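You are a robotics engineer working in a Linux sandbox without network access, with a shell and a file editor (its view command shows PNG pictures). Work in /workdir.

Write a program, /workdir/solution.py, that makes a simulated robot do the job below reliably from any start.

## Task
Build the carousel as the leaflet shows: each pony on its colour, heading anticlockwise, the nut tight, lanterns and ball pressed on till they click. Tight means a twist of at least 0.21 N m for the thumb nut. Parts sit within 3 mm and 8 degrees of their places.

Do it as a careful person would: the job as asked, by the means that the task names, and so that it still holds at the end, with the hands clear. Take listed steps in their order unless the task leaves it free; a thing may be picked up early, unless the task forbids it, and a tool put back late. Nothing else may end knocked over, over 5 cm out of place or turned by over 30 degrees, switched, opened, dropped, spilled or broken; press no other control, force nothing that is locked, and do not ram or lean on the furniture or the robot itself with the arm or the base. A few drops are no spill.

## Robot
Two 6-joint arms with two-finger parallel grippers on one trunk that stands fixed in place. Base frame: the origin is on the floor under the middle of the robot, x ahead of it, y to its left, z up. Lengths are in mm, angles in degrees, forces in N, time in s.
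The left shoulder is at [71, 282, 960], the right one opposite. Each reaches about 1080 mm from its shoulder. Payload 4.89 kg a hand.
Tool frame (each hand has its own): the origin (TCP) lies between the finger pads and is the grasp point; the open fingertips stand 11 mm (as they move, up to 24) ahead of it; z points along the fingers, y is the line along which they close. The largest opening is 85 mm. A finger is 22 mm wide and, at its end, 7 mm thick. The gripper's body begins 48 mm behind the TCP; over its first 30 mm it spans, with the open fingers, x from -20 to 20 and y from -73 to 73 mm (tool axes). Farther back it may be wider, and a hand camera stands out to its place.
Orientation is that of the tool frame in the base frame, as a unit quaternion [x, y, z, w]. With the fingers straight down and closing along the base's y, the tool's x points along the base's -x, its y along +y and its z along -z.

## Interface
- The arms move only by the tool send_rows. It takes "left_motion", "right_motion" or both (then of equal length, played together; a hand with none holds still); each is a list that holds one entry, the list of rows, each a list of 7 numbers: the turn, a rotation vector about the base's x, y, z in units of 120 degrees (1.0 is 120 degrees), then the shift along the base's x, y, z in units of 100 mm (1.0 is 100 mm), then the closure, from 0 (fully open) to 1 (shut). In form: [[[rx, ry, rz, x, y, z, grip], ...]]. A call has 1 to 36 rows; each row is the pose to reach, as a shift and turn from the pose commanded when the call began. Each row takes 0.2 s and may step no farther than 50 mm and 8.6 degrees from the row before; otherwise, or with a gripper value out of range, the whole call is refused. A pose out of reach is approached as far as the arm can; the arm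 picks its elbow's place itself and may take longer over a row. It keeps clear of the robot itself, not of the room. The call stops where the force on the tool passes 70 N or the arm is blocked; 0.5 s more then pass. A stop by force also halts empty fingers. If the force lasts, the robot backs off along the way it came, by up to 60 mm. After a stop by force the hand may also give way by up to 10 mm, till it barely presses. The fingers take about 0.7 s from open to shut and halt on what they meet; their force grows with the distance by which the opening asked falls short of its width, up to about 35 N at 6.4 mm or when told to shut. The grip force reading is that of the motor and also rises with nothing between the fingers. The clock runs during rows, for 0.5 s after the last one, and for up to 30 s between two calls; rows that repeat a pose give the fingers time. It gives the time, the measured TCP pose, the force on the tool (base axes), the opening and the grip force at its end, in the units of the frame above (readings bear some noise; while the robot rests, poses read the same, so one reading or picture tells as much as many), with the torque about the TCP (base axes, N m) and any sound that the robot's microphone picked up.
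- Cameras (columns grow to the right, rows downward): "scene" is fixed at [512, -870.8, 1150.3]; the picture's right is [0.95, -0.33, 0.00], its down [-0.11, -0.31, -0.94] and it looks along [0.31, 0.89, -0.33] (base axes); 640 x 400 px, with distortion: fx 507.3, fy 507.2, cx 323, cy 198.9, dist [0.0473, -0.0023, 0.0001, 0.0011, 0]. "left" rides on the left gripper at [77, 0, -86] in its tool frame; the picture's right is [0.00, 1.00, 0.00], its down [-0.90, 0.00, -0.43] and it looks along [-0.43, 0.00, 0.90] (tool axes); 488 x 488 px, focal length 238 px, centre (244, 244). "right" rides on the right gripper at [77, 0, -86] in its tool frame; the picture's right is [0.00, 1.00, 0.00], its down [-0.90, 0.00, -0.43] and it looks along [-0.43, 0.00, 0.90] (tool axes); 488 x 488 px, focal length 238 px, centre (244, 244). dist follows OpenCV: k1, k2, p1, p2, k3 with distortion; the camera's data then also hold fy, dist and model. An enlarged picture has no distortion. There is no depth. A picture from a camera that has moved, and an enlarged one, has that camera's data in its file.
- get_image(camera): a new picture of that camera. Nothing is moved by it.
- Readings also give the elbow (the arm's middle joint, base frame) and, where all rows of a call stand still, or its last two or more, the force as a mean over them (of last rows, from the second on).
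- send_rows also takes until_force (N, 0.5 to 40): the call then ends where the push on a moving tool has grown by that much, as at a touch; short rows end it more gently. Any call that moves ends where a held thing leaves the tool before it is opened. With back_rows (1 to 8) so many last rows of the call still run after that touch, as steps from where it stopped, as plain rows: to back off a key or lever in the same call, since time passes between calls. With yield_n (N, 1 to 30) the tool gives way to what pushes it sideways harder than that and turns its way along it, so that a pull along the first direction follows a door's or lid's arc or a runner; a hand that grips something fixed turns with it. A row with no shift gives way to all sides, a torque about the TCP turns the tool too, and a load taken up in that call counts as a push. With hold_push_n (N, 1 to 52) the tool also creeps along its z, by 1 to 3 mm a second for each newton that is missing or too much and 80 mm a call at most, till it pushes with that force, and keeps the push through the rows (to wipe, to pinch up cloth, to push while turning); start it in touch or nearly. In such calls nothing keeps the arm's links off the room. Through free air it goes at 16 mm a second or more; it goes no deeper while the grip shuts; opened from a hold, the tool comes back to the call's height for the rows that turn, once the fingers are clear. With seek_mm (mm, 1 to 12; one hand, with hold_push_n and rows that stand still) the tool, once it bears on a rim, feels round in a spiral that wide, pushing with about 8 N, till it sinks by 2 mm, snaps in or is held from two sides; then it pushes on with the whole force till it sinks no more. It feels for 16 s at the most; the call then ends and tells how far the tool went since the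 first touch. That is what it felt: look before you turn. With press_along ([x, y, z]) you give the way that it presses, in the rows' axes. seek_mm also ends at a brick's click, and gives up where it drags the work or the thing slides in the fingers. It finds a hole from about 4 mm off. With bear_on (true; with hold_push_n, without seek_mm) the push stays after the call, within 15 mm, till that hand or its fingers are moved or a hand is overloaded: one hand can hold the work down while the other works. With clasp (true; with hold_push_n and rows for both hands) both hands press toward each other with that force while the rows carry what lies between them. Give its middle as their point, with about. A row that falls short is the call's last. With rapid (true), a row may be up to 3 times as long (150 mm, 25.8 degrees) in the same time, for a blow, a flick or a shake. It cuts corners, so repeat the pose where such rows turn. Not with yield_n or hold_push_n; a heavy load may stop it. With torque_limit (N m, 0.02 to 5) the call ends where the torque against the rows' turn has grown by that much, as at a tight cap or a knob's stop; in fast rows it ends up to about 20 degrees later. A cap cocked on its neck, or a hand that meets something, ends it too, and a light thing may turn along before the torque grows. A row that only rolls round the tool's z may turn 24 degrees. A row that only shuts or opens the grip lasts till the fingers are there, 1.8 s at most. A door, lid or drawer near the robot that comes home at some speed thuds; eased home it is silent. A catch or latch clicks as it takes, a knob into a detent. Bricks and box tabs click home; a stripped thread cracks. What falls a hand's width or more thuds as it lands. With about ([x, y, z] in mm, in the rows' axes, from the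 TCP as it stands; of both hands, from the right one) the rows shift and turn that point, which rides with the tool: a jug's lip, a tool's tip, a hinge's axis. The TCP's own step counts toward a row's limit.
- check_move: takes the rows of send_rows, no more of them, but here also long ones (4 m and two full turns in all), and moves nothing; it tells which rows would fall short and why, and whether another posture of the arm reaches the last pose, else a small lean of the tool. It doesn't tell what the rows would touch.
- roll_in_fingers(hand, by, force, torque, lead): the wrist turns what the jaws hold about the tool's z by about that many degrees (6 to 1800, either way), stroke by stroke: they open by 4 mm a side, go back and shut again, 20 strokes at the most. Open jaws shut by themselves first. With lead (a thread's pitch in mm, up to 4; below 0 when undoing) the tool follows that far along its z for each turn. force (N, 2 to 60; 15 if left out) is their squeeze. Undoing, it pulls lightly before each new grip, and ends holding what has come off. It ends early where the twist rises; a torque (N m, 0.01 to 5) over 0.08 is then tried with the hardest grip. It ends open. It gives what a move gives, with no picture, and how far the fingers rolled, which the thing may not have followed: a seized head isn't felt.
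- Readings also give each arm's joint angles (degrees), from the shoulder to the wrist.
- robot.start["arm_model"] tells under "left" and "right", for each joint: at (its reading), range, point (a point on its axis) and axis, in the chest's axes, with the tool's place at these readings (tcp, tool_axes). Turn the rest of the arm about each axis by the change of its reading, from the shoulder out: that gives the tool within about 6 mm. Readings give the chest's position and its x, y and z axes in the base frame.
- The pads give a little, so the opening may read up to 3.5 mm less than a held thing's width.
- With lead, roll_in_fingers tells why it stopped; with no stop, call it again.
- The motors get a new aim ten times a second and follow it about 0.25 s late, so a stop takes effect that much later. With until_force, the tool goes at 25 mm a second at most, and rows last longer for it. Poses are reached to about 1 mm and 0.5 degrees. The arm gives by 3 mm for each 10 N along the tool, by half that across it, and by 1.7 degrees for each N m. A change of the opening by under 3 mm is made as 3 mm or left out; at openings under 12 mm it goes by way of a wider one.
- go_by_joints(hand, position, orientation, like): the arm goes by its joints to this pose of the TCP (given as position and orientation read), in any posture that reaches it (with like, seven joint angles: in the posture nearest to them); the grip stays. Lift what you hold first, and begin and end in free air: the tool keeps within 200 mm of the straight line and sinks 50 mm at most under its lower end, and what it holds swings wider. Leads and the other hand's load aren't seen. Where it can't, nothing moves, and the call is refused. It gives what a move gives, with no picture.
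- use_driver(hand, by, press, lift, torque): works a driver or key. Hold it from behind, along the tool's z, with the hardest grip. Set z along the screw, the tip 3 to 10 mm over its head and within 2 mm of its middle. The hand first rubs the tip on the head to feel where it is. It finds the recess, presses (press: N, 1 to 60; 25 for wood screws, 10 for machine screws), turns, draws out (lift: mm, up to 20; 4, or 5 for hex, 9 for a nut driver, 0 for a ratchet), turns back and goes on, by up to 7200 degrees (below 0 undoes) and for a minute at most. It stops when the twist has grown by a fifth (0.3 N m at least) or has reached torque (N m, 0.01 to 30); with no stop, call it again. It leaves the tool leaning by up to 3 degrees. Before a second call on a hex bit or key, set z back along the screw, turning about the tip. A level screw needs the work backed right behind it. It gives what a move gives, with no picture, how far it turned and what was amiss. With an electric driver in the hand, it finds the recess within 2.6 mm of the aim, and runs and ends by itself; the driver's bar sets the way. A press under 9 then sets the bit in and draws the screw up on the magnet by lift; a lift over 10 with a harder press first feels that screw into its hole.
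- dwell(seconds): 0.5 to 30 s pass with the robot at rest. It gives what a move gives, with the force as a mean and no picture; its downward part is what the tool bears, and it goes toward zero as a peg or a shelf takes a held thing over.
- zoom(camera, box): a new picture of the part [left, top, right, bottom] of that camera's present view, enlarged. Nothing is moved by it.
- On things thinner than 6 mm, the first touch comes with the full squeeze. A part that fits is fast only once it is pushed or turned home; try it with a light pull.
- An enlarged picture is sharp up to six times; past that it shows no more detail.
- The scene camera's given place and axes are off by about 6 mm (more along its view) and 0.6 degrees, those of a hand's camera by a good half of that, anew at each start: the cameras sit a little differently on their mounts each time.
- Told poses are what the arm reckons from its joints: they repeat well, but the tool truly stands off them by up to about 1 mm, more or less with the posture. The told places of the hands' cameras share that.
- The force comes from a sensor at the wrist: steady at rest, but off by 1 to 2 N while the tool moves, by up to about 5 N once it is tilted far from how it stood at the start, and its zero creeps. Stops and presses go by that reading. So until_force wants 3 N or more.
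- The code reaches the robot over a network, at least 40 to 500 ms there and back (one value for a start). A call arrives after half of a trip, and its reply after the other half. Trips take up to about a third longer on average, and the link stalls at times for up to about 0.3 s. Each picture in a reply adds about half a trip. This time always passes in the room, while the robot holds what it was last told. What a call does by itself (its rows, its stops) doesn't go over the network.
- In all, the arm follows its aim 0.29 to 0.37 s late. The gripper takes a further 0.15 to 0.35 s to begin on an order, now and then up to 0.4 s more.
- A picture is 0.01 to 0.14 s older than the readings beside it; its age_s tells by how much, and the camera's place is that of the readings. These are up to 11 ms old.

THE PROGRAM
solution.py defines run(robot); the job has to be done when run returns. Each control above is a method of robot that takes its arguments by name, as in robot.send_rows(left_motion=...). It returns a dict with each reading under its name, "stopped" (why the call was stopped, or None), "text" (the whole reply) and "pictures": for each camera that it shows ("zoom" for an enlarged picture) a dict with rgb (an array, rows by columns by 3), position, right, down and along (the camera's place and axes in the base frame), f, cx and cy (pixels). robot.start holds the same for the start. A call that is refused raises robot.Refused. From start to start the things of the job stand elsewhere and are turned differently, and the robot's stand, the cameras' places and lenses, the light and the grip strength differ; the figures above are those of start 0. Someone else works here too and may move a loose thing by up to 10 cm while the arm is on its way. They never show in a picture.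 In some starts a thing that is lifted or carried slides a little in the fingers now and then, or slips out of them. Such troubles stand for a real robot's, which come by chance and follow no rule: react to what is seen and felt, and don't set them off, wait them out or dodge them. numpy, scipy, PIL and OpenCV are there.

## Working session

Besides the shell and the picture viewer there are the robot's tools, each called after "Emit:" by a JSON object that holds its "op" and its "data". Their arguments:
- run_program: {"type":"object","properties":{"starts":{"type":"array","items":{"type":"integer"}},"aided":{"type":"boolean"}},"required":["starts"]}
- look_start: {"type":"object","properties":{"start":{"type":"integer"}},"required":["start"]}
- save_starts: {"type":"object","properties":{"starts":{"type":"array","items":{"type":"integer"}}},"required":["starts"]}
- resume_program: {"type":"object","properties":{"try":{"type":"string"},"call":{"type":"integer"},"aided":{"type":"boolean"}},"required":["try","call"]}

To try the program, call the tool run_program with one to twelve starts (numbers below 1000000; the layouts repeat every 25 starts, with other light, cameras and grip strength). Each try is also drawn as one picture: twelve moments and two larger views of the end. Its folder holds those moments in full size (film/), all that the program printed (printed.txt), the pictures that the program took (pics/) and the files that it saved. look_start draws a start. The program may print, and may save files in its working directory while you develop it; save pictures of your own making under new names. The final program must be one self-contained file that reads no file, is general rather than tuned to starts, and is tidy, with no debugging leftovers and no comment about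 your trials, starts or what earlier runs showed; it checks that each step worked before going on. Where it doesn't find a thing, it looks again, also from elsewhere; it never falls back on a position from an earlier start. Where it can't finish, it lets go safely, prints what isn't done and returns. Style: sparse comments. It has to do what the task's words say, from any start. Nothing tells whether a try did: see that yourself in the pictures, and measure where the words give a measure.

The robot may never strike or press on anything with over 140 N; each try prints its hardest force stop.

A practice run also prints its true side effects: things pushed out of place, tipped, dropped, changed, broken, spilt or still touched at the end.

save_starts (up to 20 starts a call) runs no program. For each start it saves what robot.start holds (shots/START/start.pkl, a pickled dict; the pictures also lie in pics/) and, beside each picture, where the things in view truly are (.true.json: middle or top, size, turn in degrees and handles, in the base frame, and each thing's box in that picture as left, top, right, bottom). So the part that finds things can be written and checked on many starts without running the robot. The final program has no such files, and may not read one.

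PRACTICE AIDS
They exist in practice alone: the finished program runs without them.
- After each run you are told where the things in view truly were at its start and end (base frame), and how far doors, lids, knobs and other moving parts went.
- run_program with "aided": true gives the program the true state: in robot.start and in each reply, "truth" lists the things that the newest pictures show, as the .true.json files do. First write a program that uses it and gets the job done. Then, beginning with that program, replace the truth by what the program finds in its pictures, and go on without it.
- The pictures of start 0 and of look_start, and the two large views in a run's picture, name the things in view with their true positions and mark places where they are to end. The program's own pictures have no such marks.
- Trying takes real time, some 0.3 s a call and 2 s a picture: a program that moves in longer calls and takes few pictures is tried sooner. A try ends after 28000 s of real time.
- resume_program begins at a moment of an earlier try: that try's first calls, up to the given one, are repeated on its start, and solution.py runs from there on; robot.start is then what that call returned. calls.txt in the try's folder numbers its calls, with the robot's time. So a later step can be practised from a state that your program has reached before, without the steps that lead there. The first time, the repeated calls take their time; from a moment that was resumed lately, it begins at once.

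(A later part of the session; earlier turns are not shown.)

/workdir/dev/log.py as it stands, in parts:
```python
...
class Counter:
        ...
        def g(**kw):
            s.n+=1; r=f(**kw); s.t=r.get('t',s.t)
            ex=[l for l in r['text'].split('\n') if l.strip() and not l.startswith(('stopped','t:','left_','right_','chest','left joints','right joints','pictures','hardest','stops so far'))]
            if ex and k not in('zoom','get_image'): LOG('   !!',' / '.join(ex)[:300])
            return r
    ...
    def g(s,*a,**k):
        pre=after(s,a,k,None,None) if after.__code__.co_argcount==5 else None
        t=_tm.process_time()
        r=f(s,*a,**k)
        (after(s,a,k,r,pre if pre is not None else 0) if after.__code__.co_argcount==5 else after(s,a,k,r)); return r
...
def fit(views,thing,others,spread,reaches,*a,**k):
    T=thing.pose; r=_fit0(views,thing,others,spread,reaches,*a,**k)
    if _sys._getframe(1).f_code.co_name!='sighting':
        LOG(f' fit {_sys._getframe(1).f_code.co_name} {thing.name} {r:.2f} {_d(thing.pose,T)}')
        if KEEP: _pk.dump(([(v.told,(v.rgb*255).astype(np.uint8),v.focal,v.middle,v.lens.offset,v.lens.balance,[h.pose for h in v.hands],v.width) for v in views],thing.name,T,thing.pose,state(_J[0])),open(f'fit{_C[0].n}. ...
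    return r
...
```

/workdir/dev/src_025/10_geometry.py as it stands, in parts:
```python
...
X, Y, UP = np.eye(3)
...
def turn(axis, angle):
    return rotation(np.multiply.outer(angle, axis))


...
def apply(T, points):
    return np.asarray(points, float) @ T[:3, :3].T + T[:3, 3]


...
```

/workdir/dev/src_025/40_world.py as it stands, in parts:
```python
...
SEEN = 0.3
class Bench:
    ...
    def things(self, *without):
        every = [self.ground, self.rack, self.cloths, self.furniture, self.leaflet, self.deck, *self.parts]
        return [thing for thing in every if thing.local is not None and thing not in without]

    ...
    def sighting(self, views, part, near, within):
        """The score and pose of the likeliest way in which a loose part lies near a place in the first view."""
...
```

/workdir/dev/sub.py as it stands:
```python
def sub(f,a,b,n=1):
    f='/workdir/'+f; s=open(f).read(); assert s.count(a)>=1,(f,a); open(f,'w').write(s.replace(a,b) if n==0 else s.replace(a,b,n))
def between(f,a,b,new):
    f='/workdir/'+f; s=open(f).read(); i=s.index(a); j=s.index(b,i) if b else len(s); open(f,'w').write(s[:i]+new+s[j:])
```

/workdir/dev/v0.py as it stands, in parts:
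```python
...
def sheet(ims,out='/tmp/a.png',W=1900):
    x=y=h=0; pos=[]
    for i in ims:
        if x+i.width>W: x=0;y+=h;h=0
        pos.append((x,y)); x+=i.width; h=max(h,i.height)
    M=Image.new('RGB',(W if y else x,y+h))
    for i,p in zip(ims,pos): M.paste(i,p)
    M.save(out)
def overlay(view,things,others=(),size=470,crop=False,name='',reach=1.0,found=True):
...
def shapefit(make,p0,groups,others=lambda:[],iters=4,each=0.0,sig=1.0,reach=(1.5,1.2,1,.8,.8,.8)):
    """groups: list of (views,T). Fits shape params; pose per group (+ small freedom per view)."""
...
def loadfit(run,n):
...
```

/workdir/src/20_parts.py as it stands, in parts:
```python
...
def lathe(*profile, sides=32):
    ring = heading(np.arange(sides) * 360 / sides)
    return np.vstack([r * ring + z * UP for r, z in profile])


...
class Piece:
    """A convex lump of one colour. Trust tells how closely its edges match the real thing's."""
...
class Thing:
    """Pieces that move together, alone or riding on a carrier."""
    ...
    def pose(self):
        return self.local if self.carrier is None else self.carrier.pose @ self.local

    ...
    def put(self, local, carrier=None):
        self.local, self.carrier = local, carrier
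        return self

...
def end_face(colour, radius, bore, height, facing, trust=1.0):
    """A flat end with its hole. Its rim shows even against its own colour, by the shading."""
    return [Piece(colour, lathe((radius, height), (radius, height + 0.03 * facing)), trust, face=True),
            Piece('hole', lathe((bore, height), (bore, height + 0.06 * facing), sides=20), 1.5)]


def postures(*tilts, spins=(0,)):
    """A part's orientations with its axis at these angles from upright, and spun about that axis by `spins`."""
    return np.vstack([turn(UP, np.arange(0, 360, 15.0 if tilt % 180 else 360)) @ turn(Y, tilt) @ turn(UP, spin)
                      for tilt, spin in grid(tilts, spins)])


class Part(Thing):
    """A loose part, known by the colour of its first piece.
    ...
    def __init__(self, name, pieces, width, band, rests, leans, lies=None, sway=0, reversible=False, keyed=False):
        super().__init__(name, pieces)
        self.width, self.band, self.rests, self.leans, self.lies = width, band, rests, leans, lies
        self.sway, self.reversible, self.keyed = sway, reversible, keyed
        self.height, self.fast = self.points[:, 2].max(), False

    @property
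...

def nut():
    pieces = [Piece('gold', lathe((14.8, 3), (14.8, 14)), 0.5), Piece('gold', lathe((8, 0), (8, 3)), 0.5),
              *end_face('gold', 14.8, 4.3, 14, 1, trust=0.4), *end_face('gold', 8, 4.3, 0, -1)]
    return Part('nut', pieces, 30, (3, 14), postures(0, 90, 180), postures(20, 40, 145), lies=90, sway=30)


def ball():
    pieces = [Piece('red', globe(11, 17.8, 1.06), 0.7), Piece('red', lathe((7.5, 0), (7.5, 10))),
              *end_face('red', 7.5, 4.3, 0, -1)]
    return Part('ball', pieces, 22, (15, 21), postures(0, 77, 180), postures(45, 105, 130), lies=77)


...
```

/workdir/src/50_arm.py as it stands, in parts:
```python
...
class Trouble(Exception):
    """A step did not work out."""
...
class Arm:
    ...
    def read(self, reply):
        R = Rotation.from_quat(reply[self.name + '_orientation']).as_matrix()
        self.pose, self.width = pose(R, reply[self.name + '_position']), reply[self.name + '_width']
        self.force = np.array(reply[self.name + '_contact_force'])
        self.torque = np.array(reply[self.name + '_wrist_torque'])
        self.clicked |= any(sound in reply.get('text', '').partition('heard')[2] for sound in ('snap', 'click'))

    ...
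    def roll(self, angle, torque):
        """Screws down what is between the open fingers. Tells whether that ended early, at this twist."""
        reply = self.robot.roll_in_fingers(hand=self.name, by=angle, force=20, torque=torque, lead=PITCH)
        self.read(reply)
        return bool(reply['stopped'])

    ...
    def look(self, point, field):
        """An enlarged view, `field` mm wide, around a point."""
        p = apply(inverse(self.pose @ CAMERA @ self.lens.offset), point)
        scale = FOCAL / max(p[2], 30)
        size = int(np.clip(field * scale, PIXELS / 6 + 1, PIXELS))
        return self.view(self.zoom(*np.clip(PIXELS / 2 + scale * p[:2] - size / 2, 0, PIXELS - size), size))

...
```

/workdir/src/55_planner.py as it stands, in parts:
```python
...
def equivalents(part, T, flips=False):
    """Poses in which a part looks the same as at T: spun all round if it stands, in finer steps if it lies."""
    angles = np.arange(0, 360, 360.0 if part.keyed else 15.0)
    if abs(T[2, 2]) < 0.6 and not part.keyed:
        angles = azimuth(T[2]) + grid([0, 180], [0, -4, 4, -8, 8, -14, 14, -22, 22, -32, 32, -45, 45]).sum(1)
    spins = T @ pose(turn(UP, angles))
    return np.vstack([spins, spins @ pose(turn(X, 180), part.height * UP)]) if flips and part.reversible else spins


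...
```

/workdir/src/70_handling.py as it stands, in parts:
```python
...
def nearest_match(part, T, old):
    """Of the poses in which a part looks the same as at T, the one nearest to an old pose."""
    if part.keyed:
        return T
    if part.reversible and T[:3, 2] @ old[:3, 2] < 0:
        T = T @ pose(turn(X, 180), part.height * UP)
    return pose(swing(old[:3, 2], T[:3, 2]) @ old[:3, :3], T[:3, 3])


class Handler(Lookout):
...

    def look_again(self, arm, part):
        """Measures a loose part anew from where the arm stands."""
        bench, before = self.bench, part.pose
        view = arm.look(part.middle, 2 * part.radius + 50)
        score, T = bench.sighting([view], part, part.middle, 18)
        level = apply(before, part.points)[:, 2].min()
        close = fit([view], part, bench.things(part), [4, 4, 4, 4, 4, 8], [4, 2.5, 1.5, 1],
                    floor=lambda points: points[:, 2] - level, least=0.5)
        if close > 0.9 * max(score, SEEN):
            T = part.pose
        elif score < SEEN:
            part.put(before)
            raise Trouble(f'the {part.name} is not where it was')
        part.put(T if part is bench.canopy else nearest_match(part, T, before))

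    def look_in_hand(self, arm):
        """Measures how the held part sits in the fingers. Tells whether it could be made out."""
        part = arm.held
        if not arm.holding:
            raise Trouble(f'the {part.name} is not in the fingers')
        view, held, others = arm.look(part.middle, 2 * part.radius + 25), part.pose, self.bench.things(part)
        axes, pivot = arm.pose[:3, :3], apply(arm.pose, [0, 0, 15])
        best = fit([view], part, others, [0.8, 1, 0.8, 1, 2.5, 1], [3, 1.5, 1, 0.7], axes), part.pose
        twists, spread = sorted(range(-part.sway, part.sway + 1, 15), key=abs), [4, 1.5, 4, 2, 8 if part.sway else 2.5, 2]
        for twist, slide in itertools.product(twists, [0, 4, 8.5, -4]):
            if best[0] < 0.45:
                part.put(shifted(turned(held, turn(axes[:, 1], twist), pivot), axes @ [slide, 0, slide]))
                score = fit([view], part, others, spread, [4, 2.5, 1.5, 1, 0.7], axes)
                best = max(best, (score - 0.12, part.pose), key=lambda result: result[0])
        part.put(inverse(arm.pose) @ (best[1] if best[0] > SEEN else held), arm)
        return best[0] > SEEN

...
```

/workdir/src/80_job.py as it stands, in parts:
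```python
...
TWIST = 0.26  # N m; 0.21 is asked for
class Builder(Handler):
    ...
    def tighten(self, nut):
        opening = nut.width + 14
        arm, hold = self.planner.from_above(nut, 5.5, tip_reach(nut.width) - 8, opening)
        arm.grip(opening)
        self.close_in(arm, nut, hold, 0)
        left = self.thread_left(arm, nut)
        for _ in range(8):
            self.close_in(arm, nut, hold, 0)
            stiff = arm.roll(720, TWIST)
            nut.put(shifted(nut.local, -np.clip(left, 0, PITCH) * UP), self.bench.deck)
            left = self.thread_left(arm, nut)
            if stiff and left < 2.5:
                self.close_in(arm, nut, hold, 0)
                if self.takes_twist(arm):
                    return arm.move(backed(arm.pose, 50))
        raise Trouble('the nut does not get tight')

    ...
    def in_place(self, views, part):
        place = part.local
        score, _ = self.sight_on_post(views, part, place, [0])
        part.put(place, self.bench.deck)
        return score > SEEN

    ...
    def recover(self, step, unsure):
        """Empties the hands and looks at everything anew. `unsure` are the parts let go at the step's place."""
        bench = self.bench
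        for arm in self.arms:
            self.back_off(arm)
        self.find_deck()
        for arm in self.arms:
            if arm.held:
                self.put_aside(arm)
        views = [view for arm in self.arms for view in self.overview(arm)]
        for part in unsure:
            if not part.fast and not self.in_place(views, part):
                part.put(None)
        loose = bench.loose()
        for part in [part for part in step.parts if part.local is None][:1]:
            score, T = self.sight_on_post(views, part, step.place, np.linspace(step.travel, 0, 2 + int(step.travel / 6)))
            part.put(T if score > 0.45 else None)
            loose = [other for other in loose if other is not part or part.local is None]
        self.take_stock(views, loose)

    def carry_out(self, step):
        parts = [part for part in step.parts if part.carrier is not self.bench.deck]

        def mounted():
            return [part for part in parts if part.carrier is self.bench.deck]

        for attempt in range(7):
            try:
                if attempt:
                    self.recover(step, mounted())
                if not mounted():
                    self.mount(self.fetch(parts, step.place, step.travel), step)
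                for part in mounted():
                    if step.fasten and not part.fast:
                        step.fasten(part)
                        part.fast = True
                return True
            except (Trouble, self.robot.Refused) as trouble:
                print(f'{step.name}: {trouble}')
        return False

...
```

```bash
cd /workdir; awk '/STATE collar/{f=1} f' runs/028_start135/log.txt | grep -v "fit look_in_hand\|fit sight_on_post" | grep -E "PICK|stopped|sighting|INSERT|thread|roll|twist|fit |heard|released" | cut -c1-200 | head -120
```

```text
[511 1207]  sighting nut 0.40 (array([ 623.2, -231.7,  748.8]), array([ 0.1, -0. , -1. ]))
[511 1207]  fit look_again nut 0.68 [ 0.   0.3 -0.4] [ 0.2  0.3 -0.5]
[517 1217] PICK nut left merit 3.00 open 44/30  ok True lean -0 tcp [-5.5  0.9 27. ]
[518 1220]   l play 20  at [ 684.7 -101.4  898.3] err [ -94.5 -208.4 -115.4] f [-0.1 -0.1  0.7] w 0.0 stopped in row 8 (left hand): the held thing left the tool; the commanded pose is now the 
[524 1225]  fit fit_deck carousel 0.67 [ 0.5 -1.2 -2.2] [-0.2 -0.   0.7]
[563 1302]  fit fit_deck carousel 0.67 [-0.3  0.2 -2.1] [-0.1 -0.1  0.2]
[598 1352]  sighting nut 0.66 (array([ 667.8, -113.5,  757.5]), array([-0.,  0., -1.]))
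[598 1352]  fit look_again nut 0.64 [-1.2  1.3  0.9] [2.  5.1 0.9]
[604 1362] PICK nut left merit 2.83 open 44/30  ok True lean -5 tcp [-5.9  2.9 29.1]
[607 1368]  fit fit_deck carousel 0.86 [-0.7  1.3 -1.6] [ 0.1  0.2 -1. ]
[609 1373]   l play 14 {'until_force': 4} at [778.1 107.4 999.3] err [-0.2 -0.1 21.2] f [-0.8  0.   0.6] w 30.0 stopped in row 5 (left hand): the force on the tool changed by as much as was asked; the
[612 1383]   l play 2 {'hold_push_n': 8, 'press_along': [0, 0, -1], 'seek_mm': 5} at [776.5 107.7 971.4] err [ -1.5   0.3 -27.9] f [-0.9  0.2  0.7] w 30.0 stopped in row 2 (left hand): it sank and bea
[612 1383]  INSERT nut h -9.6 click False
[614 1388]  released
[620 1391]  fit fit_deck carousel 0.67 [ 0.5 -0.6 -2.5] [-0.2 -0.   1.1]
[661 1456]  sighting nut 0.14 (array([774. , 105. , 984.1]), array([0.8, 0.6, 0. ]))
[661 1456]  fit look_again nut 0.16 [ 1.2 -1.1  0. ] [ 0.2 -0.   0.8]
[666 1462]  fit fit_deck carousel 0.66 [-0.1 -0.6 -2.2] [-0.2 -0.  -0.2]
[702 1517]  sighting nut 0.32 (array([784.5, 105.6, 949.7]), array([ 1. , -0.3,  0. ]))
[702 1517]  fit look_again nut 0.13 [2.2 0.1 0.2] [ 0.3  2.5 -1.4]
[702 1517] PICK nut left merit 3.36 open 44/30  ok False lean -84 tcp [-34.6   2.1 -10.2]
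[704 1533]  sighting nut 0.25 (array([776.1, 105.9, 981. ]), array([0.4, 0.5, 0.8]))
[704 1533]  fit look_again nut 0.31 [ 0.1  0.7 -0.2] [-1.1 -3.4 -3.8]
[710 1544] PICK nut left merit 2.84 open 44/30 STAGE ok True lean -84 tcp [-16.4   0.4   8. ]
[717 1566]  released
[720 1578]  sighting nut 0.55 (array([664.9, -58.9, 758. ]), array([-0.,  0., -1.]))
[720 1578]  fit look_again nut 0.11 [-1.3 -0.8  0.1] [-0.3  0.4  0.6]
[720 1578] PICK nut left merit 3.08 open 44/30  ok False lean 111 tcp [ -9.5   0.6 -11.1]
[725 1598]  sighting nut 0.23 (array([661.5, -62.1, 758.1]), array([ 0.1, -0.1, -1. ]))
[725 1598]  fit look_again nut 0.51 [ 4.2 -0.9 -0.3] [ 1.2 -1.7  2. ]
[725 1598] PICK nut right merit 2.47 open 44/30 STAGE ok False lean 110 tcp [-21.    3.5  -7.2]
[727 1606]  sighting nut 0.04 (array([800.1, -58.9, 763.2]), array([ 0.4,  0.1, -0.9]))
[727 1606]  fit look_again nut 0.58 [ 0.2 -0.2  0.2] [-0.2 -1.5 -1.3]
[733 1616] PICK nut right merit 2.38 open 44/30 STAGE ok True lean 105 tcp [-19.1   0.3  -5.5]
[734 1619]   r play 23  at [661.2 -59.3 793.9] err [-20.6   0.5  -6.6] f [-0.8  2.4  2.2] w 0.0 stopped in row 5 (right hand): the held thing left the tool; the commanded pose is now the
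[741 1627]  fit fit_deck carousel 0.67 [ 0.1  0.1 -2. ] [-0.2 -0.1  0. ]
[778 1682]  sighting nut 0.65 (array([672.1, -59.6, 757.3]), array([-0.,  0., -1.]))
[778 1682]  fit look_again nut 0.63 [-0.3  1.   0.7] [2.1 3.5 0.4]
[784 1693] PICK nut left merit 2.86 open 44/30  ok True lean -5 tcp [-4.6  4.  27.1]
[787 1698]  fit fit_deck carousel 0.85 [-1.1  1.2 -1.9] [ 0.1  0.2 -1. ]
[789 1704]   l play 14 {'until_force': 4} at [778.7 107.9 997.2] err [-0.3  0.1 20.8] f [-0.6  0.9  1.2] w 28.8 stopped in row 5 (left hand): the force on the tool changed by as much as was asked; the
[793 1716]   l play 2 {'hold_push_n': 8, 'press_along': [0, 0, -1], 'seek_mm': 5} at [777.1 108.2 985.9] err [ -1.5   0.3 -11.2] f [-0.6  0.4  1.5] w 28.4 stopped in row 2 (left hand): it sank and bea
[794 1717]   l play 6 {'until_force': 4} at [777.2 108.2 985.8] err [0.1 0.  9.4] f [-0.5  0.2  0.8] w 28.4 stopped in row 3 (left hand): the force on the tool changed by as much as was asked; the c
[797 1727]   l play 2 {'hold_push_n': 8, 'press_along': [0, 0, -1], 'seek_mm': 5} at [777.5 108.  969.9] err [  0.3  -0.1 -15.7] f [-0.4  1.   0.6] w 28.4 stopped in row 2 (left hand): it sank and bea
[797 1727]  INSERT nut h -9.5 click False
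[799 1732]  released
[802 1734]  fit fit_deck carousel 0.83 [-0.5  0.  -1.6] [0.1 0.1 0. ]
[804 1737]  fit fit_deck carousel 0.81 [-0.1  0.6 -1.5] [0.1 0.1 0. ]
[805 1737]  fit thread_left nut 0.31 [ 0.1 -0.2  0.1] [-0.1 -0.   0. ]
[805 1737]  thread_left 7.10 deck [784.7 105.9] -2.3
[807 1791]    !! fingers rolled: 720.0 / strokes: 6
[807 1791]  roll (720, 0.26) f [-0.4  0.5  0.1]
[808 1791]  fit fit_deck carousel 0.83 [-0.6  0.2 -1.4] [ 0.1  0.1 -0.4]
[809 1791]  fit thread_left nut 0.32 [0.1 0.  0.3] [0. 0. 0.]
[809 1791]  thread_left 6.18 deck [784.4 105.9] -2.7
[811 1846]    !! fingers rolled: 720.0 / strokes: 6
[811 1846]  roll (720, 0.26) f [-0.6  0.6  0.6]
[812 1846]  fit fit_deck carousel 0.82 [-0.2 -0.  -1.5] [ 0.   0.1 -0.3]
[813 1846]  fit thread_left nut 0.31 [ 0.4 -0.1  1. ] [ 0. -0.  0.]
[813 1846]  thread_left 5.95 deck [784.5 105.7] -3.0
[815 1900]    !! fingers rolled: 720.0 / strokes: 6
[815 1900]  roll (720, 0.26) f [-0.6  0.6  0.4]
[816 1900]  fit fit_deck carousel 0.81 [-0.4  0.3 -1.5] [ 0.1  0.1 -0.5]
[817 1900]  fit thread_left nut 0.32 [0.4 0.2 1. ] [ 0.1 -0.1  0. ]
[817 1900]  thread_left 5.74 deck [784.4 105.9] -3.4
[819 1955]    !! fingers rolled: 720.0 / strokes: 6
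[819 1955]  roll (720, 0.26) f [-0.5  0.7  0.4]
[820 1955]  fit fit_deck carousel 0.82 [-0.1  0.5 -1.5] [ 0.1  0.1 -0.2]
[821 1955]  fit thread_left nut 0.34 [ 0.4 -0.2  1.2] [ 0.1 -0.  -0. ]
[821 1955]  thread_left 5.67 deck [784.5 106.1] -3.7
[823 2010]    !! fingers rolled: 720.0 / strokes: 6
[823 2010]  roll (720, 0.26) f [-0.5  0.6  0.3]
[824 2010]  fit fit_deck carousel 0.82 [ 0.3  0.  -1.3] [ 0.1  0.1 -0.4]
[825 2010]  fit thread_left nut 0.33 [ 0.1 -0.1 -0.1] [ 0.1 -0.  -0. ]
[825 2010]  thread_left 4.31 deck [785.2 105.9] -4.1
[827 2064]    !! fingers rolled: 720.0 / strokes: 6
[827 2064]  roll (720, 0.26) f [-0.6  0.3  0.3]
[828 2064]  fit fit_deck carousel 0.82 [-0.4  0.3 -1.6] [ 0.1  0.1 -0.5]
[829 2064]  fit thread_left nut 0.25 [ 0.2 -0.2  0.8] [-0.1 -0.   0. ]
[829 2064]  thread_left 3.06 deck [785.  105.9] -4.5
[831 2118]    !! fingers rolled: 720.0 / strokes: 6
[831 2118]  roll (720, 0.26) f [-0.6  0.3  0.4]
[832 2118]  fit fit_deck carousel 0.83 [-0.3  0.1 -1.3] [ 0.1  0.1 -0.3]
[833 2118]  fit thread_left nut 0.29 [-0.1 -0.  -2.7] [ 0. -0.  0.]
[833 2118]  thread_left 1.81 deck [784.9 105.7] -4.8
[835 2173]    !! fingers rolled: 720.0 / strokes: 6
[835 2173]  roll (720, 0.26) f [-1.   0.4  0.4]
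[836 2173]  fit fit_deck carousel 0.85 [-0.1 -0.  -1.6] [ 0.1  0.1 -0.5]
[837 2173]  fit thread_left nut 0.28 [-0.1 -0.  -2. ] [ 0. -0.  0.]
[837 2173]  thread_left 0.56 deck [785.1 105.5] -5.3
[842 2178]  fit fit_deck carousel 0.55 [-0.1  0.1 -1.7] [0.  0.1 4.3]
```

View /workdir/runs/028_start135/film.png

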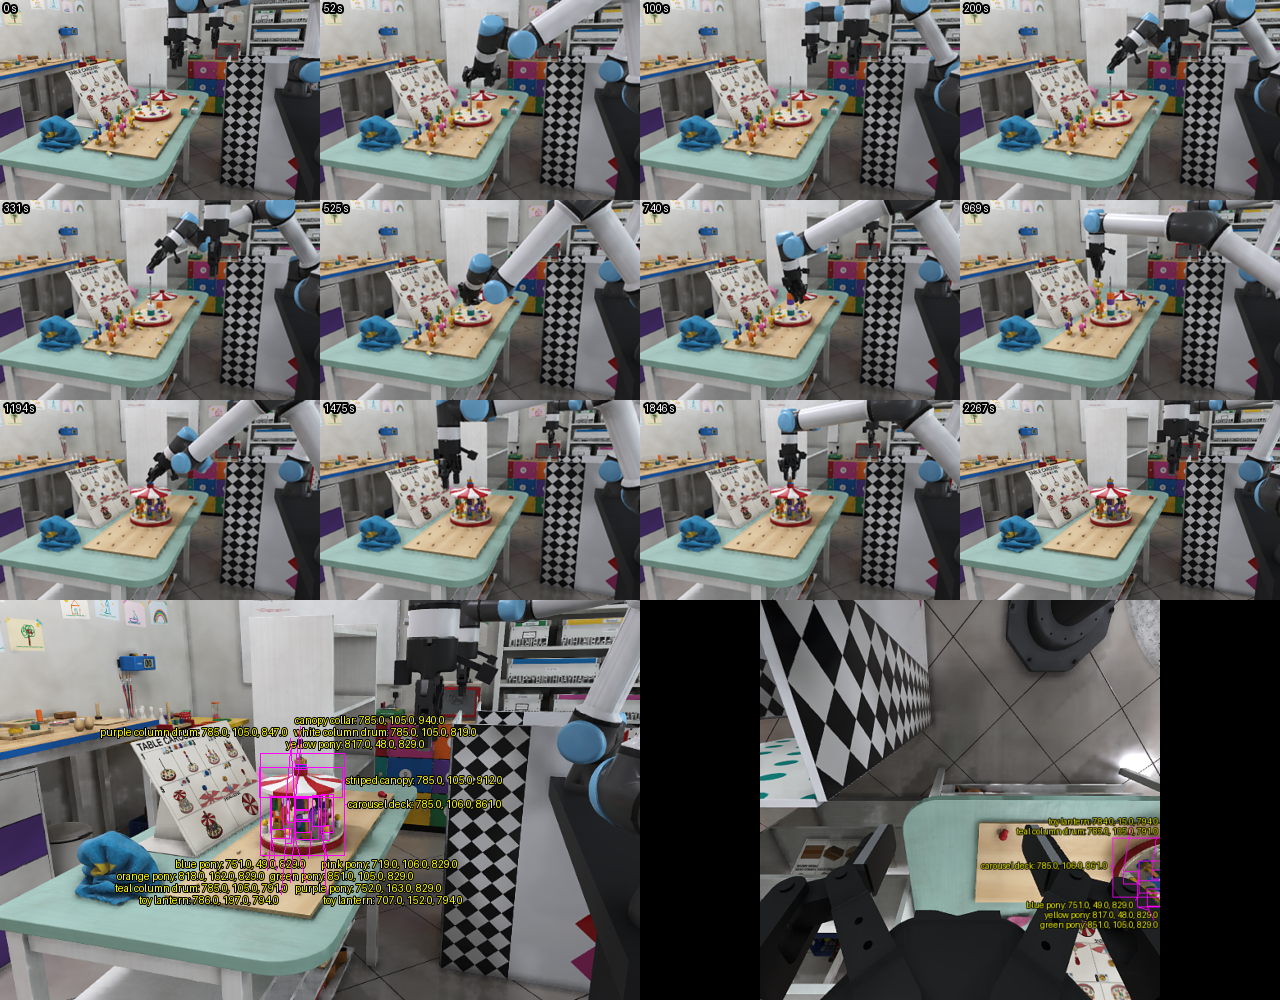

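```bash
cd /workdir && ls runs/028_start135/fit*.pkl | sed 's/.*fit//;s/.pkl//' | sort -n | awk '$1>505' | tr '\n' ' '; grep -E "^\[(51[0-9]|60[4-9]|61[0-5]|78[4-9]|80[0-1]) " runs/028_start135/log.txt | grep "fit " | cut -c1-140; OMP_NUM_THREADS=1 python3 - <<'E'
exec(open('/workdir/dev/v0.py').read())
import os
ims=[]
for n in [511,517,598,604,606,615,704,720,778,800,805,837]:
    if not os.path.exists(f'/workdir/runs/028_start135/fit{n}.pkl'): continue
    v,th,others,T0,b=loadfit('028_start135',n)
    ims.append(overlay(v,[th],others,size=310,name=f'{n} {th.name} up {th.pose[2,2]:.1f}',crop=1.7))
sheet(ims)
E
```

```text
508 511 517 524 557 563 598 604 606 607 615 620 652 661 666 702 704 710 713 720 725 727 733 741 774 778 784 786 787 800 802 804 805 808 809 812 813 816 817 820 821 824 825 828 829 832 833 836 837 842 874 [511 1207]  fit look_again nut 0.68 [ 0.   0.3 -0.4] [ 0.2  0.3 -0.5]
[517 1217]  fit look_in_hand nut 0.74 [ 0.7  0.4 -1.1] [-0.1 -0.2  0. ]
[604 1362]  fit look_in_hand nut 0.53 [-0.7  0.9 -0.7] [ 2.2  4.4 -0.1]
[606 1368]  fit look_in_hand nut 0.45 [-0.1  0.1 -0. ] [0.3 0.4 0. ]
[606 1368]  fit look_in_hand nut 0.45 [-0.1  0.2 -0.1] [ 0.8  0.4 -0.1]
[606 1368]  fit look_in_hand nut 0.17 [-0.  -0.4 -2.1] [ 0.3 -0.4 -0. ]
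[606 1368]  fit look_in_hand nut 0.14 [1.7 1.1 1. ] [ 2.9  8.4 -0.1]
[606 1368]  fit look_in_hand nut 0.21 [-1.4  0.4 -1.5] [1.1 3.3 0.1]
[606 1368]  fit look_in_hand nut 0.49 [-4.7  1.4  2.3] [2.5 6.8 0. ]
[606 1368]  fit look_in_hand nut 0.23 [ 3.  -1.2  1.8] [ -4.  -12.5  -0.1]
[606 1368]  fit look_in_hand nut 0.09 [ 0.   0.2 -0.5] [ 1.7  5.3 -0.1]
[606 1368]  fit look_in_hand nut 0.20 [-5.3  1.5 -1.7] [ 4.6 15.8 -0.2]
[606 1368]  fit look_in_hand nut 0.44 [ 3.4 -0.8  0.9] [ -3.2 -13.6   0.1]
[606 1368]  fit look_in_hand nut 0.24 [-2.9  0.7 -1.1] [ 3.8 10.9 -0.3]
[606 1368]  fit look_in_hand nut 0.06 [0.9 0.7 0.5] [1.8 7.  0.1]
[606 1368]  fit look_in_hand nut 0.36 [ 0.6 -0.3 -4.5] [-0.1 -0.9  0.2]
[606 1368]  fit look_in_hand nut 0.43 [-0.3  0.3 -1.9] [0.9 0.6 0.3]
[606 1368]  fit look_in_hand nut 0.25 [ 1.3 -0.6 -1.1] [-0.4 -0.8 -0.1]
[606 1368]  fit look_in_hand nut 0.13 [0.4 1.6 0.5] [-0.6 -0.7 -0.1]
[606 1368]  fit look_in_hand nut 0.12 [-0.4 -0.6  0.6] [ 0.9  3.1 -0.1]
[606 1368]  fit look_in_hand nut 0.27 [ 1.6 -0.2 -1.1] [ 1.3  0.4 -0.5]
[606 1368]  fit look_in_hand nut 0.25 [-0.6 -0.2  0.3] [-0.3 -2.9 -0.2]
[606 1368]  fit look_in_hand nut 0.12 [0.5 1.6 0.8] [0.6 2.3 0.1]
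[606 1368]  fit look_in_hand nut 0.32 [ 2.2 -0.6 -3.1] [-1.2 -4.2  0. ]
[607 1368]  fit fit_deck carousel 0.86 [-0.7  1.3 -1.6] [ 0.1  0.2 -1. ]
[615 1388]  fit sight_on_post nut 0.28 [-0.5  0.  -1.5] [0.5 1.9 0.1]
[784 1693]  fit look_in_hand nut 0.54 [-0.6  1.  -0.7] [ 3.2  4.1 -0. ]
[786 1698]  fit look_in_hand nut 0.44 [-0.3  0.  -0.4] [ 0.4  0.6 -0. ]
[786 1698]  fit look_in_hand nut 0.45 [ 0.3  0.1 -0.9] [ 1.4  0.2 -0.1]
[786 1698]  fit look_in_hand nut 0.17 [-0.3 -0.4 -1.8] [ 0.1 -1.3 -0. ]
[786 1698]  fit look_in_hand nut 0.14 [ 2.4 -0.   1.1] [1.9 5.5 0.1]
[786 1698]  fit look_in_hand nut 0.20 [-0.9  0.3 -3. ] [ 1.   3.9 -0.1]
[786 1698]  fit look_in_hand nut 0.50 [-4.5  1.1  2.1] [ 2.2  7.3 -0. ]
[786 1698]  fit look_in_hand nut 0.21 [ 2.9 -1.2  1.9] [ -3.6 -11.8  -0.3]
[786 1698]  fit look_in_hand nut 0.13 [0.9 1.5 1.8] [-1.3 -2.1 -0.1]
[786 1698]  fit look_in_hand nut 0.18 [-4.2  1.2 -2.9] [ 4.8 16.2 -0. ]
[786 1698]  fit look_in_hand nut 0.44 [ 3.5 -0.8 -0.2] [ -2.9 -14.   -0.3]
[786 1698]  fit look_in_hand nut 0.24 [-2.4  1.2 -2.2] [ 3.1 10.7  0.1]
[786 1698]  fit look_in_hand nut 0.16 [2.8 0.  2.4] [-0.4 -3.2 -0. ]
[786 1698]  fit look_in_hand nut 0.39 [ 2.4 -0.6 -7.3] [-0.2 -0.6  0.2]
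[786 1698]  fit look_in_hand nut 0.41 [ 0.3 -0.2 -2.1] [0.8 2.1 0. ]
[786 1698]  fit look_in_hand nut 0.25 [ 2.  -1.  -1.1] [-0.4 -0.9 -0.1]
[786 1698]  fit look_in_hand nut 0.13 [0.7 0.8 0.7] [-0.2  0.3 -0. ]
[786 1698]  fit look_in_hand nut 0.13 [-0.7 -0.   0.5] [2.5 6.5 0.3]
[786 1698]  fit look_in_hand nut 0.26 [-1.4 -0.4  0.3] [ 0.6  1.2 -0.1]
[786 1698]  fit look_in_hand nut 0.25 [-1.4 -0.1 -0.1] [-0.5 -3.7 -0.2]
[786 1698]  fit look_in_hand nut 0.11 [-0.1  1.1  0.5] [-0.   0.5  0.1]
[786 1698]  fit look_in_hand nut 0.35 [ 3.8 -1.2 -5.9] [-1.9 -5.5 -0.1]
[787 1698]  fit fit_deck carousel 0.85 [-1.1  1.2 -1.9] [ 0.1  0.2 -1. ]
[800 1732]  fit sight_on_post nut 0.30 [-0.  -0.2 -0.1] [ 0.2  2.5 -0.1]
```

View /tmp/a.png

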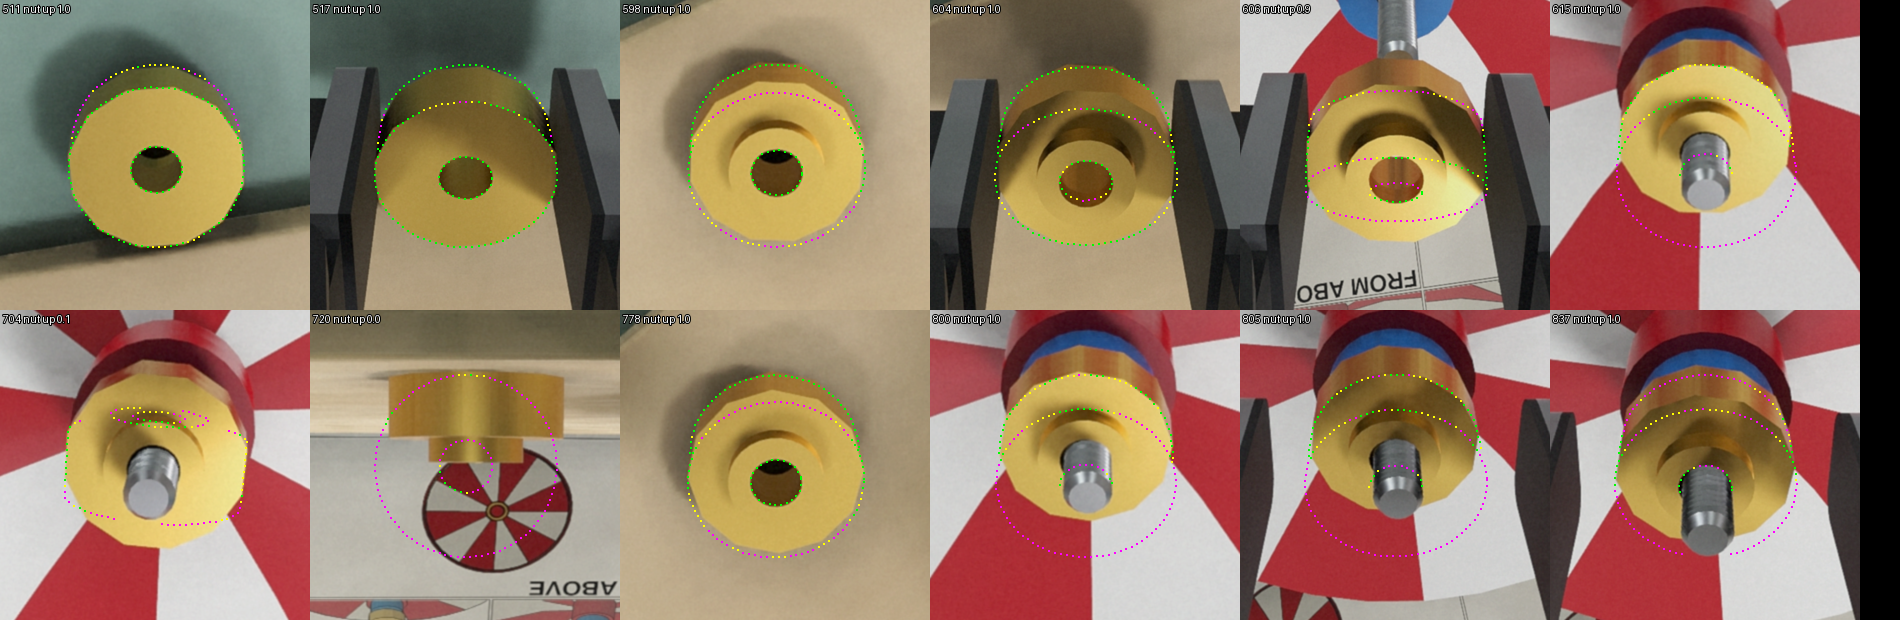

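```bash
cd /workdir && cat > dev/nut_eval.py <<'E'
exec(open('/workdir/dev/v0.py').read())
import re
def cases(name='nut',kind='look_again'):
    for f in sorted(glob.glob('/workdir/runs/02[58]_start*/log.txt')):
        run=f.split('/')[3]
        for n in dict.fromkeys(int(m[1]) for l in open(f) if (m:=re.match(r'\[(\d+) \d+\]  fit %s %s '%(kind,name),l))):
            yield run,n
E
OMP_NUM_THREADS=1 python3 - <<'E'
exec(open('/workdir/dev/nut_eval.py').read())
def make(R,H,B,r,bore):
    pieces = [Piece('gold', lathe((R, B), (R, H)), 0.5), Piece('gold', lathe((r, 0), (r, B)), 0.5),
              *end_face('gold', R, bore, H, 1), *end_face('gold', r, bore, 0, -1), Piece('gold',lathe((R,B),(R,B-0.03)),1,face=True)]
    return Thing('nut',pieces)
G=[]
for n,flip in (511,0),(517,0),(598,1),(778,1),(604,1),(784,1),(720,2):
    v,th,others,T0,b=loadfit('028_start135',n); T=th.pose
    t=make(14.8,14,4.3,8,4.3)
    if flip==1: T=pose(turn(X,180),th.middle*[1,1,1]+7*UP)
    if flip==2: T=pose(turn(X,180),[664.9,-58.9,765])
    s=fit([v],t.put(T),[],[3,3,2,1,1,1],[4,2.5,1.5,1]); print(n,round(s,2),t.middle,t.pose[:3,2]); G.append(([v],t.pose))
t,Ts=shapefit(make,[14.8,14,4.3,8,4.3],G,iters=5,sig=2)
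sheet([overlay(g[0][0],[t.put(T[0])],[],size=270,crop=1.5) for g,T in zip(G,Ts)])
E
```

```text
511 0.75 [ 622.85 -231.65  746.9 ] [-0.   -0.01  1.  ]
517 0.8 [ 623.08 -231.75  760.19] [-0.   -0.01  1.  ]
598 0.8 [ 667.95 -113.58  757.65] [ 0. -0. -1.]
778 0.8 [672.09 -59.63 757.68] [ 0. -0. -1.]
604 0.79 [ 667.95 -113.49  771.27] [ 0.   -0.01 -1.  ]
784 0.79 [672.56 -58.53 771.11] [ 0.01 -0.   -1.  ]
720 0.67 [668.23 -58.73 757.79] [-0.01  0.   -1.  ]
p [14.74 14.11  4.08  8.07  4.28] sd [0.15 0.26 0.12 0.09 0.05] mad 0.08 1065 [(array([ 622.7, -231.6,  740.1]), array([-0., -0.,  1.])), (array([ 623. , -231.7,  753.2]), array([-0.  , -0.01,  1.  ])), (array([ 667.8, -113.5,  764.9]), array([-0.  , -0.01, -1.  ])), (array([672. , -59.5, 764.9]), array([ 0., -0., -1.])), (array([ 667.9, -113.4,  778.3]), array([-0.  , -0.01, -1.  ])), (array([672.4, -58.5, 778.2]), array([ 0., -0., -1.])), (array([669.1, -58.7, 764.9]), array([-0.01,  0.  , -1.  ]))]
```

View /tmp/a.png

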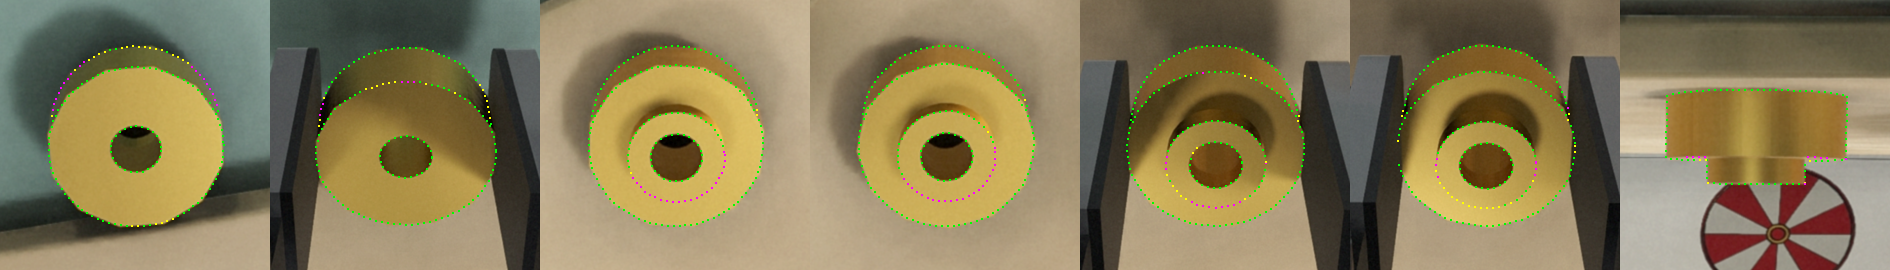

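```bash
cd /workdir && OMP_NUM_THREADS=1 python3 - <<'E'
exec(open('/workdir/dev/nut_eval.py').read())
def mk(tr):
    pieces = [Piece('gold', lathe((14.8, 4), (14.8, 14)), 0.5), Piece('gold', lathe((8, 0), (8, 4)), 0.5),
              *end_face('gold', 14.8, 4.3, 14, 1, tr), *end_face('gold', 8, 4.3, 0, -1), Piece('gold',lathe((14.8,4),(14.8,3.97)),1,face=True)]
    return Part('nut', pieces, 30, (4, 14), postures(0, 90, 180), postures(20, 40, 145), lies=90, sway=30)
M=[mk(.4),mk(1)]
for run,n in cases():
    v,th,others,T0,b=loadfit(run,n); T=th.pose
    if abs(T[2,2])<.8: print(run,n,'lying'); continue
    s=''
    for t in M:
        for P in (T, T@pose(turn(X,180),14*UP)):
            s+=f" {fit([v],t.put(P),others,[6,6,6,1.5,1.5,12],[6,4,2.5,1.5,1.2],floor=b.heights,least=.7):.2f}"
        s+=' |'
    print(run,n,f'{T[2,2]:.2f}',s)
for kind in 'sight_on_post','thread_left':
  R=[]
  for run,n in cases(kind=kind):
    try: v,th,others,T0,b=loadfit(run,n)
    except Exception: continue
    R.append([fit([v],t.put(T0),others,[2,2,3,3,3,3],[3,1.5,1]) for t in M]+[int(run[-3:])])
  R=np.array(R); R=R[R[:,2]!=135]; print(kind,len(R),np.sort(R[:,0])[:12],np.median(R[:,0]),np.sort(R[:,1])[:12],np.median(R[:,1]))
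E
```

```text
025_start111 722 1.00  0.84 0.52 | 0.88 0.52 |
025_start112 497 1.00  0.77 0.34 | 0.77 0.34 |
025_start114 504 1.00  0.84 0.52 | 0.88 0.52 |
025_start115 570 lying
025_start118 616 1.00  0.86 0.52 | 0.89 0.52 |
025_start120 503 1.00  0.75 0.47 | 0.81 0.47 |
025_start121 468 1.00  0.86 0.52 | 0.89 0.52 |
025_start125 597 1.00  0.81 0.44 | 0.86 0.44 |
025_start129 500 lying
028_start126 621 1.00  0.85 0.52 | 0.89 0.52 |
028_start127 520 1.00  0.83 0.47 | 0.88 0.47 |
028_start128 502 1.00  0.57 0.26 | 0.43 0.26 |
028_start130 846 0.93  0.86 0.56 | 0.88 0.56 |
028_start131 567 1.00  0.87 0.53 | 0.90 0.53 |
028_start132 484 1.00  0.86 0.54 | 0.89 0.54 |
028_start133 451 1.00  0.79 0.47 | 0.85 0.47 |
028_start134 536 1.00  0.86 0.53 | 0.88 0.53 |
028_start134 581 1.00  0.86 0.53 | 0.89 0.53 |
028_start135 511 1.00  0.72 0.45 | 0.77 0.45 |
028_start135 598 0.99  0.64 0.80 | 0.67 0.80 |
028_start135 661 lying
028_start135 702 0.94  0.36 0.31 | 0.32 0.31 |
028_start135 704 lying
028_start135 720 lying
028_start135 725 -1.00  0.63 0.28 | 0.63 0.28 |
028_start135 727 -1.00  0.66 0.30 | 0.66 0.30 |
028_start135 778 1.00  0.63 0.80 | 0.68 0.80 |
028_start138 561 1.00  0.73 0.47 | 0.80 0.47 |
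028_start141 513 1.00  0.87 0.52 | 0.89 0.52 |
028_start147 524 0.94  0.82 0.55 | 0.84 0.55 |
sight_on_post 20 [0.37 0.37 0.38 0.38 0.39 0.41 0.45 0.6  0.62 0.64 0.64 0.66] 0.6386416776193752 [0.26 0.26 0.27 0.27 0.27 0.28 0.4  0.66 0.67 0.67 0.67 0.73] 0.668516143729696
thread_left 106 [0.41 0.42 0.43 0.44 0.44 0.44 0.44 0.44 0.45 0.45 0.45 0.46] 0.5295502283452385 [0.3  0.33 0.33 0.36 0.36 0.38 0.39 0.39 0.4  0.41 0.41 0.41] 0.5166004815709789
```

```bash
cd /workdir && python3 - <<'E'
exec(open('dev/sub.py').read())
between('src/20_parts.py',"def nut():","def ball():",'''def nut():
    pieces = [Piece('gold', lathe((14.8, 4), (14.8, 14)), 0.5), Piece('gold', lathe((8, 0), (8, 4)), 0.5),
              Piece('gold', lathe((14.8, 4), (14.8, 3.97)), face=True),
              *end_face('gold', 14.8, 4.3, 14, 1, trust=0.4), *end_face('gold', 8, 4.3, 0, -1)]
    return Part('nut', pieces, 30, (4, 14), postures(0, 90, 180), postures(20, 40, 145), lies=90, sway=30)


''')
sub('src/20_parts.py',"""        self.height, self.fast = self.points[:, 2].max(), False
""","""        self.height, self.fast, self.screwed = self.points[:, 2].max(), False, False
        self.flip = pose(turn(X, 180), self.height * UP)
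""")
sub('src/55_planner.py',"spins @ pose(turn(X, 180), part.height * UP)]","spins @ part.flip]")
sub('src/70_handling.py',"T = T @ pose(turn(X, 180), part.height * UP)","T = T @ part.flip")
between('src/70_handling.py',"    def look_again","    def look_in_hand",'''    def look_again(self, arm, part):
        """Measures a loose part anew from where the arm stands. Only so close can the nut's two sides be told apart."""
        bench, before = self.bench, part.pose
        view, level = arm.look(part.middle, 2 * part.radius + 50), apply(before, part.points)[:, 2].min()
        score, T = bench.sighting([view], part, part.middle, 18)
        results = [(0.9 * score, T)]
        for guess in [before, before @ part.flip] if part is bench.nut else [before]:
            score = fit([view], part.put(guess), bench.things(part), [4, 4, 4, 4, 4, 8], [4, 2.5, 1.5, 1],
                        floor=lambda points: points[:, 2] - level, least=0.5)
            results.append((score, part.pose))
        score, T = max(results, key=lambda result: result[0])
        if score < 0.9 * SEEN:
            part.put(before)
            raise Trouble(f'the {part.name} is not where it was')
        part.put(T if part is bench.canopy else nearest_match(part, T, before))

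''')
sub('src/80_job.py',"            stiff = arm.roll(720, TWIST)\n","            stiff, nut.screwed = arm.roll(720, TWIST), True\n")
sub('src/80_job.py',"if not part.fast and not self.in_place(views, part):","if not (part.fast or part.screwed or self.in_place(views, part)):")
sub('src/80_job.py',"for attempt in range(7):","for attempt in range(10):")
E
for s in 130 134; do grep -n -B3 -A2 "fell short" runs/028_start$s/log.txt | cut -c1-210; done; grep -n "fell short" runs/028_start13[04]/printed.txt
```

```text
150-[158 349]   l play 4  at [ 450.1  439.7 1070.4] err [ 0.  -0.1  0. ] f [-0.5 -0.2 -0.5] w 29.5 
151-[159 353]   r play 16  at [ 450.  -439.8 1069.3] err [ 0.   0.2 -0.7] f [ 0.3  1.1 -1.7] w 50.4 
152-[161 360]    !! left hand out of reach, approached as far as the arm can: row 4 (row 4: joint 4 at its end (1 is at the shoulder); short by 17.0 mm and 6.0 degrees)
153:[161 360]   l play 28  at [574.4 258.7 802.9] err [12.8 -9.  11.6] f [0.2 0.7 2.1] w 29.5 the left arm fell short
154-[162 361]   l play 2  at [574.6 258.8 803. ] err [0.2 0.1 0.1] f [0.4 0.7 2. ] w 29.5 
155-[163 365]   l play 18  at [ 559.6  199.7 1090.2] err [-0.4 -0.3  0.2] f [0.  0.  0.5] w 29.5 
--
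613-[611 1240]   l play 14 {'until_force': 3} at [652.7  76.5 848.1] err [0.8 0.4 7.7] f [-0.8  2.   1.7] w 12.0 stopped in row 8 (left hand): the force on the tool changed by as much as was asked; the c
614-[612 1241]   l play 4  at [652.7  76.5 848.1] err [0. 0. 0.] f [-0.8  2.1  1.7] w 25.6 
615-[613 1243]    !! left hand out of reach, approached as far as the arm can: row 4 (row 4: joint 4 at its end (1 is at the shoulder); short by 7.0 mm and 0.0 degrees)
616:[613 1243]   l play 8  at [620.8 110.5 845.7] err [ 22.9 -24.1   2.5] f [-0.2  1.9  1.2] w 25.6 the left arm fell short
617-[614 1244]   l play 2  at [620.9 110.3 845.8] err [ 0.1 -0.2  0.1] f [-0.4  1.9  1.2] w 25.6 
618-[615 1249]   l play 20  at [ 560.2  199.8 1090. ] err [ 0.2 -0.2  0. ] f [-0.1  0.5 -0.3] w 25.6 
216-[211 482] STATE lantern 3
217-[212 490]   l play 17  at [ 449.7  440.2 1069.9] err [-0.3  0.2 -0.1] f [ 0.5 -0.5 -0.6] w 30.1 
218-[214 496]    !! right hand out of reach, approached as far as the arm can: row 2 (row 2: the arm would meet the other arm; short by 6.0 mm and 1.0 degrees)
219:[214 496]   r play 27  at [379.  207.  841.7] err [  8.  -74.5  26.4] f [-0.4  0.1  2.2] w 30.1 the right arm fell short
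220-[215 497]   r play 2  at [379.1 206.8 841.8] err [ 0.1 -0.2  0.1] f [-0.5 -0.2  2.7] w 30.1 
221-[217 504]   r play 25  at [ 450.1 -440.1 1069.5] err [ 0.1 -0.1 -0.5] f [-0.3  0.4 -0.1] w 30.1 
--
231-[246 534]   r play 11  at [1005.2 -389.6 1033.6] err [ 0.1  0.1 -0.2] f [-1.   0.2  0.3] w 85.1 
232-[251 567]   r play 4  at [1005.2 -389.5 1033.7] err [0.  0.1 0.1] f [-0.9  0.1  0.4] w 29.6 
233-[253 574]    !! right hand out of reach, approached as far as the arm can: row 4 (row 4: the arm would meet the other arm; short by 7.0 mm and 1.0 degrees)
234:[253 574]   r play 28  at [392.1 261.  821. ] err [ 20.5 -22.2   6.9] f [-0.6  0.4  2.8] w 29.6 the right arm fell short
235-[254 575]   r play 2  at [392.5 260.8 821.1] err [ 0.4 -0.2  0.1] f [-0.4  0.4  2.8] w 29.6 
236-[256 582]   r play 27  at [ 449.9 -440.2 1069.8] err [-0.1 -0.2 -0.2] f [-0.5  0.3 -0.4] w 29.6 
runs/028_start130/printed.txt:2:lantern 1: the left arm fell short
runs/028_start130/printed.txt:5:blue pony: the left arm fell short
runs/028_start134/printed.txt:2:lantern 4: the right arm fell short
runs/028_start134/printed.txt:3:lantern 4: the right arm fell short
```

```bash
cd /workdir && OMP_NUM_THREADS=1 python3 - <<'E'
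exec(open('/workdir/dev/v0.py').read())
S=pickle.load(open('shots/0/start.pkl','rb')); m=S['arm_model']
for k in 'left','right':
    J=m[k]['joints'] if 'joints' in m[k] else m[k]
    print([(j['at'],j['range']) for j in J])
E
grep -n "PICK" runs/028_start134/log.txt | sed -n '7,12p' | cut -c1-150; grep -h "out of reach" runs/02[58]_start*/log.txt | sed 's/.*(row [0-9]*: //' | cut -c1-60 | sort | uniq -c | sort -rn | head -20
```

```text
204:[202 462] PICK lantern left merit 2.38 open 30/16  ok True lean -28 tcp [-16.2  -0.4  35.6]
256:[298 660] PICK lantern right merit 2.16 open 30/16  ok True lean 69 tcp [-21.1  -2.   24.4]
282:[316 700] PICK lantern right merit 2.09 open 30/16  ok True lean -55 tcp [-20.8   0.7  27.6]
310:[335 745] PICK lantern left merit 2.25 open 30/16 STAGE ok True lean 86 tcp [-22.2   1.6   0.7]
328:[351 784] PICK lantern right merit 2.25 open 30/16  ok True lean 55 tcp [-20.2  -0.1  27.5]
351:[370 818] PICK yellow pony right merit 3.38 open 26/12  ok True lean 1 tcp [ -0.8   1.3 106.9]
      1 the arm would meet the other arm; short by 7.0 mm and 1.0 de
      1 the arm would meet the other arm; short by 6.0 mm and 1.0 de
      1 joint 4 at its end (1 is at the shoulder); short by 7.0 mm a
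      1 joint 4 at its end (1 is at the shoulder); short by 17.0 mm 
      1 joint 4 at its end (1 is at the shoulder); short by 13.0 mm Traceback (most recent call last):
  File "<stdin>", line 5, in <module>
TypeError: string indices must be integers, not 'str'
```

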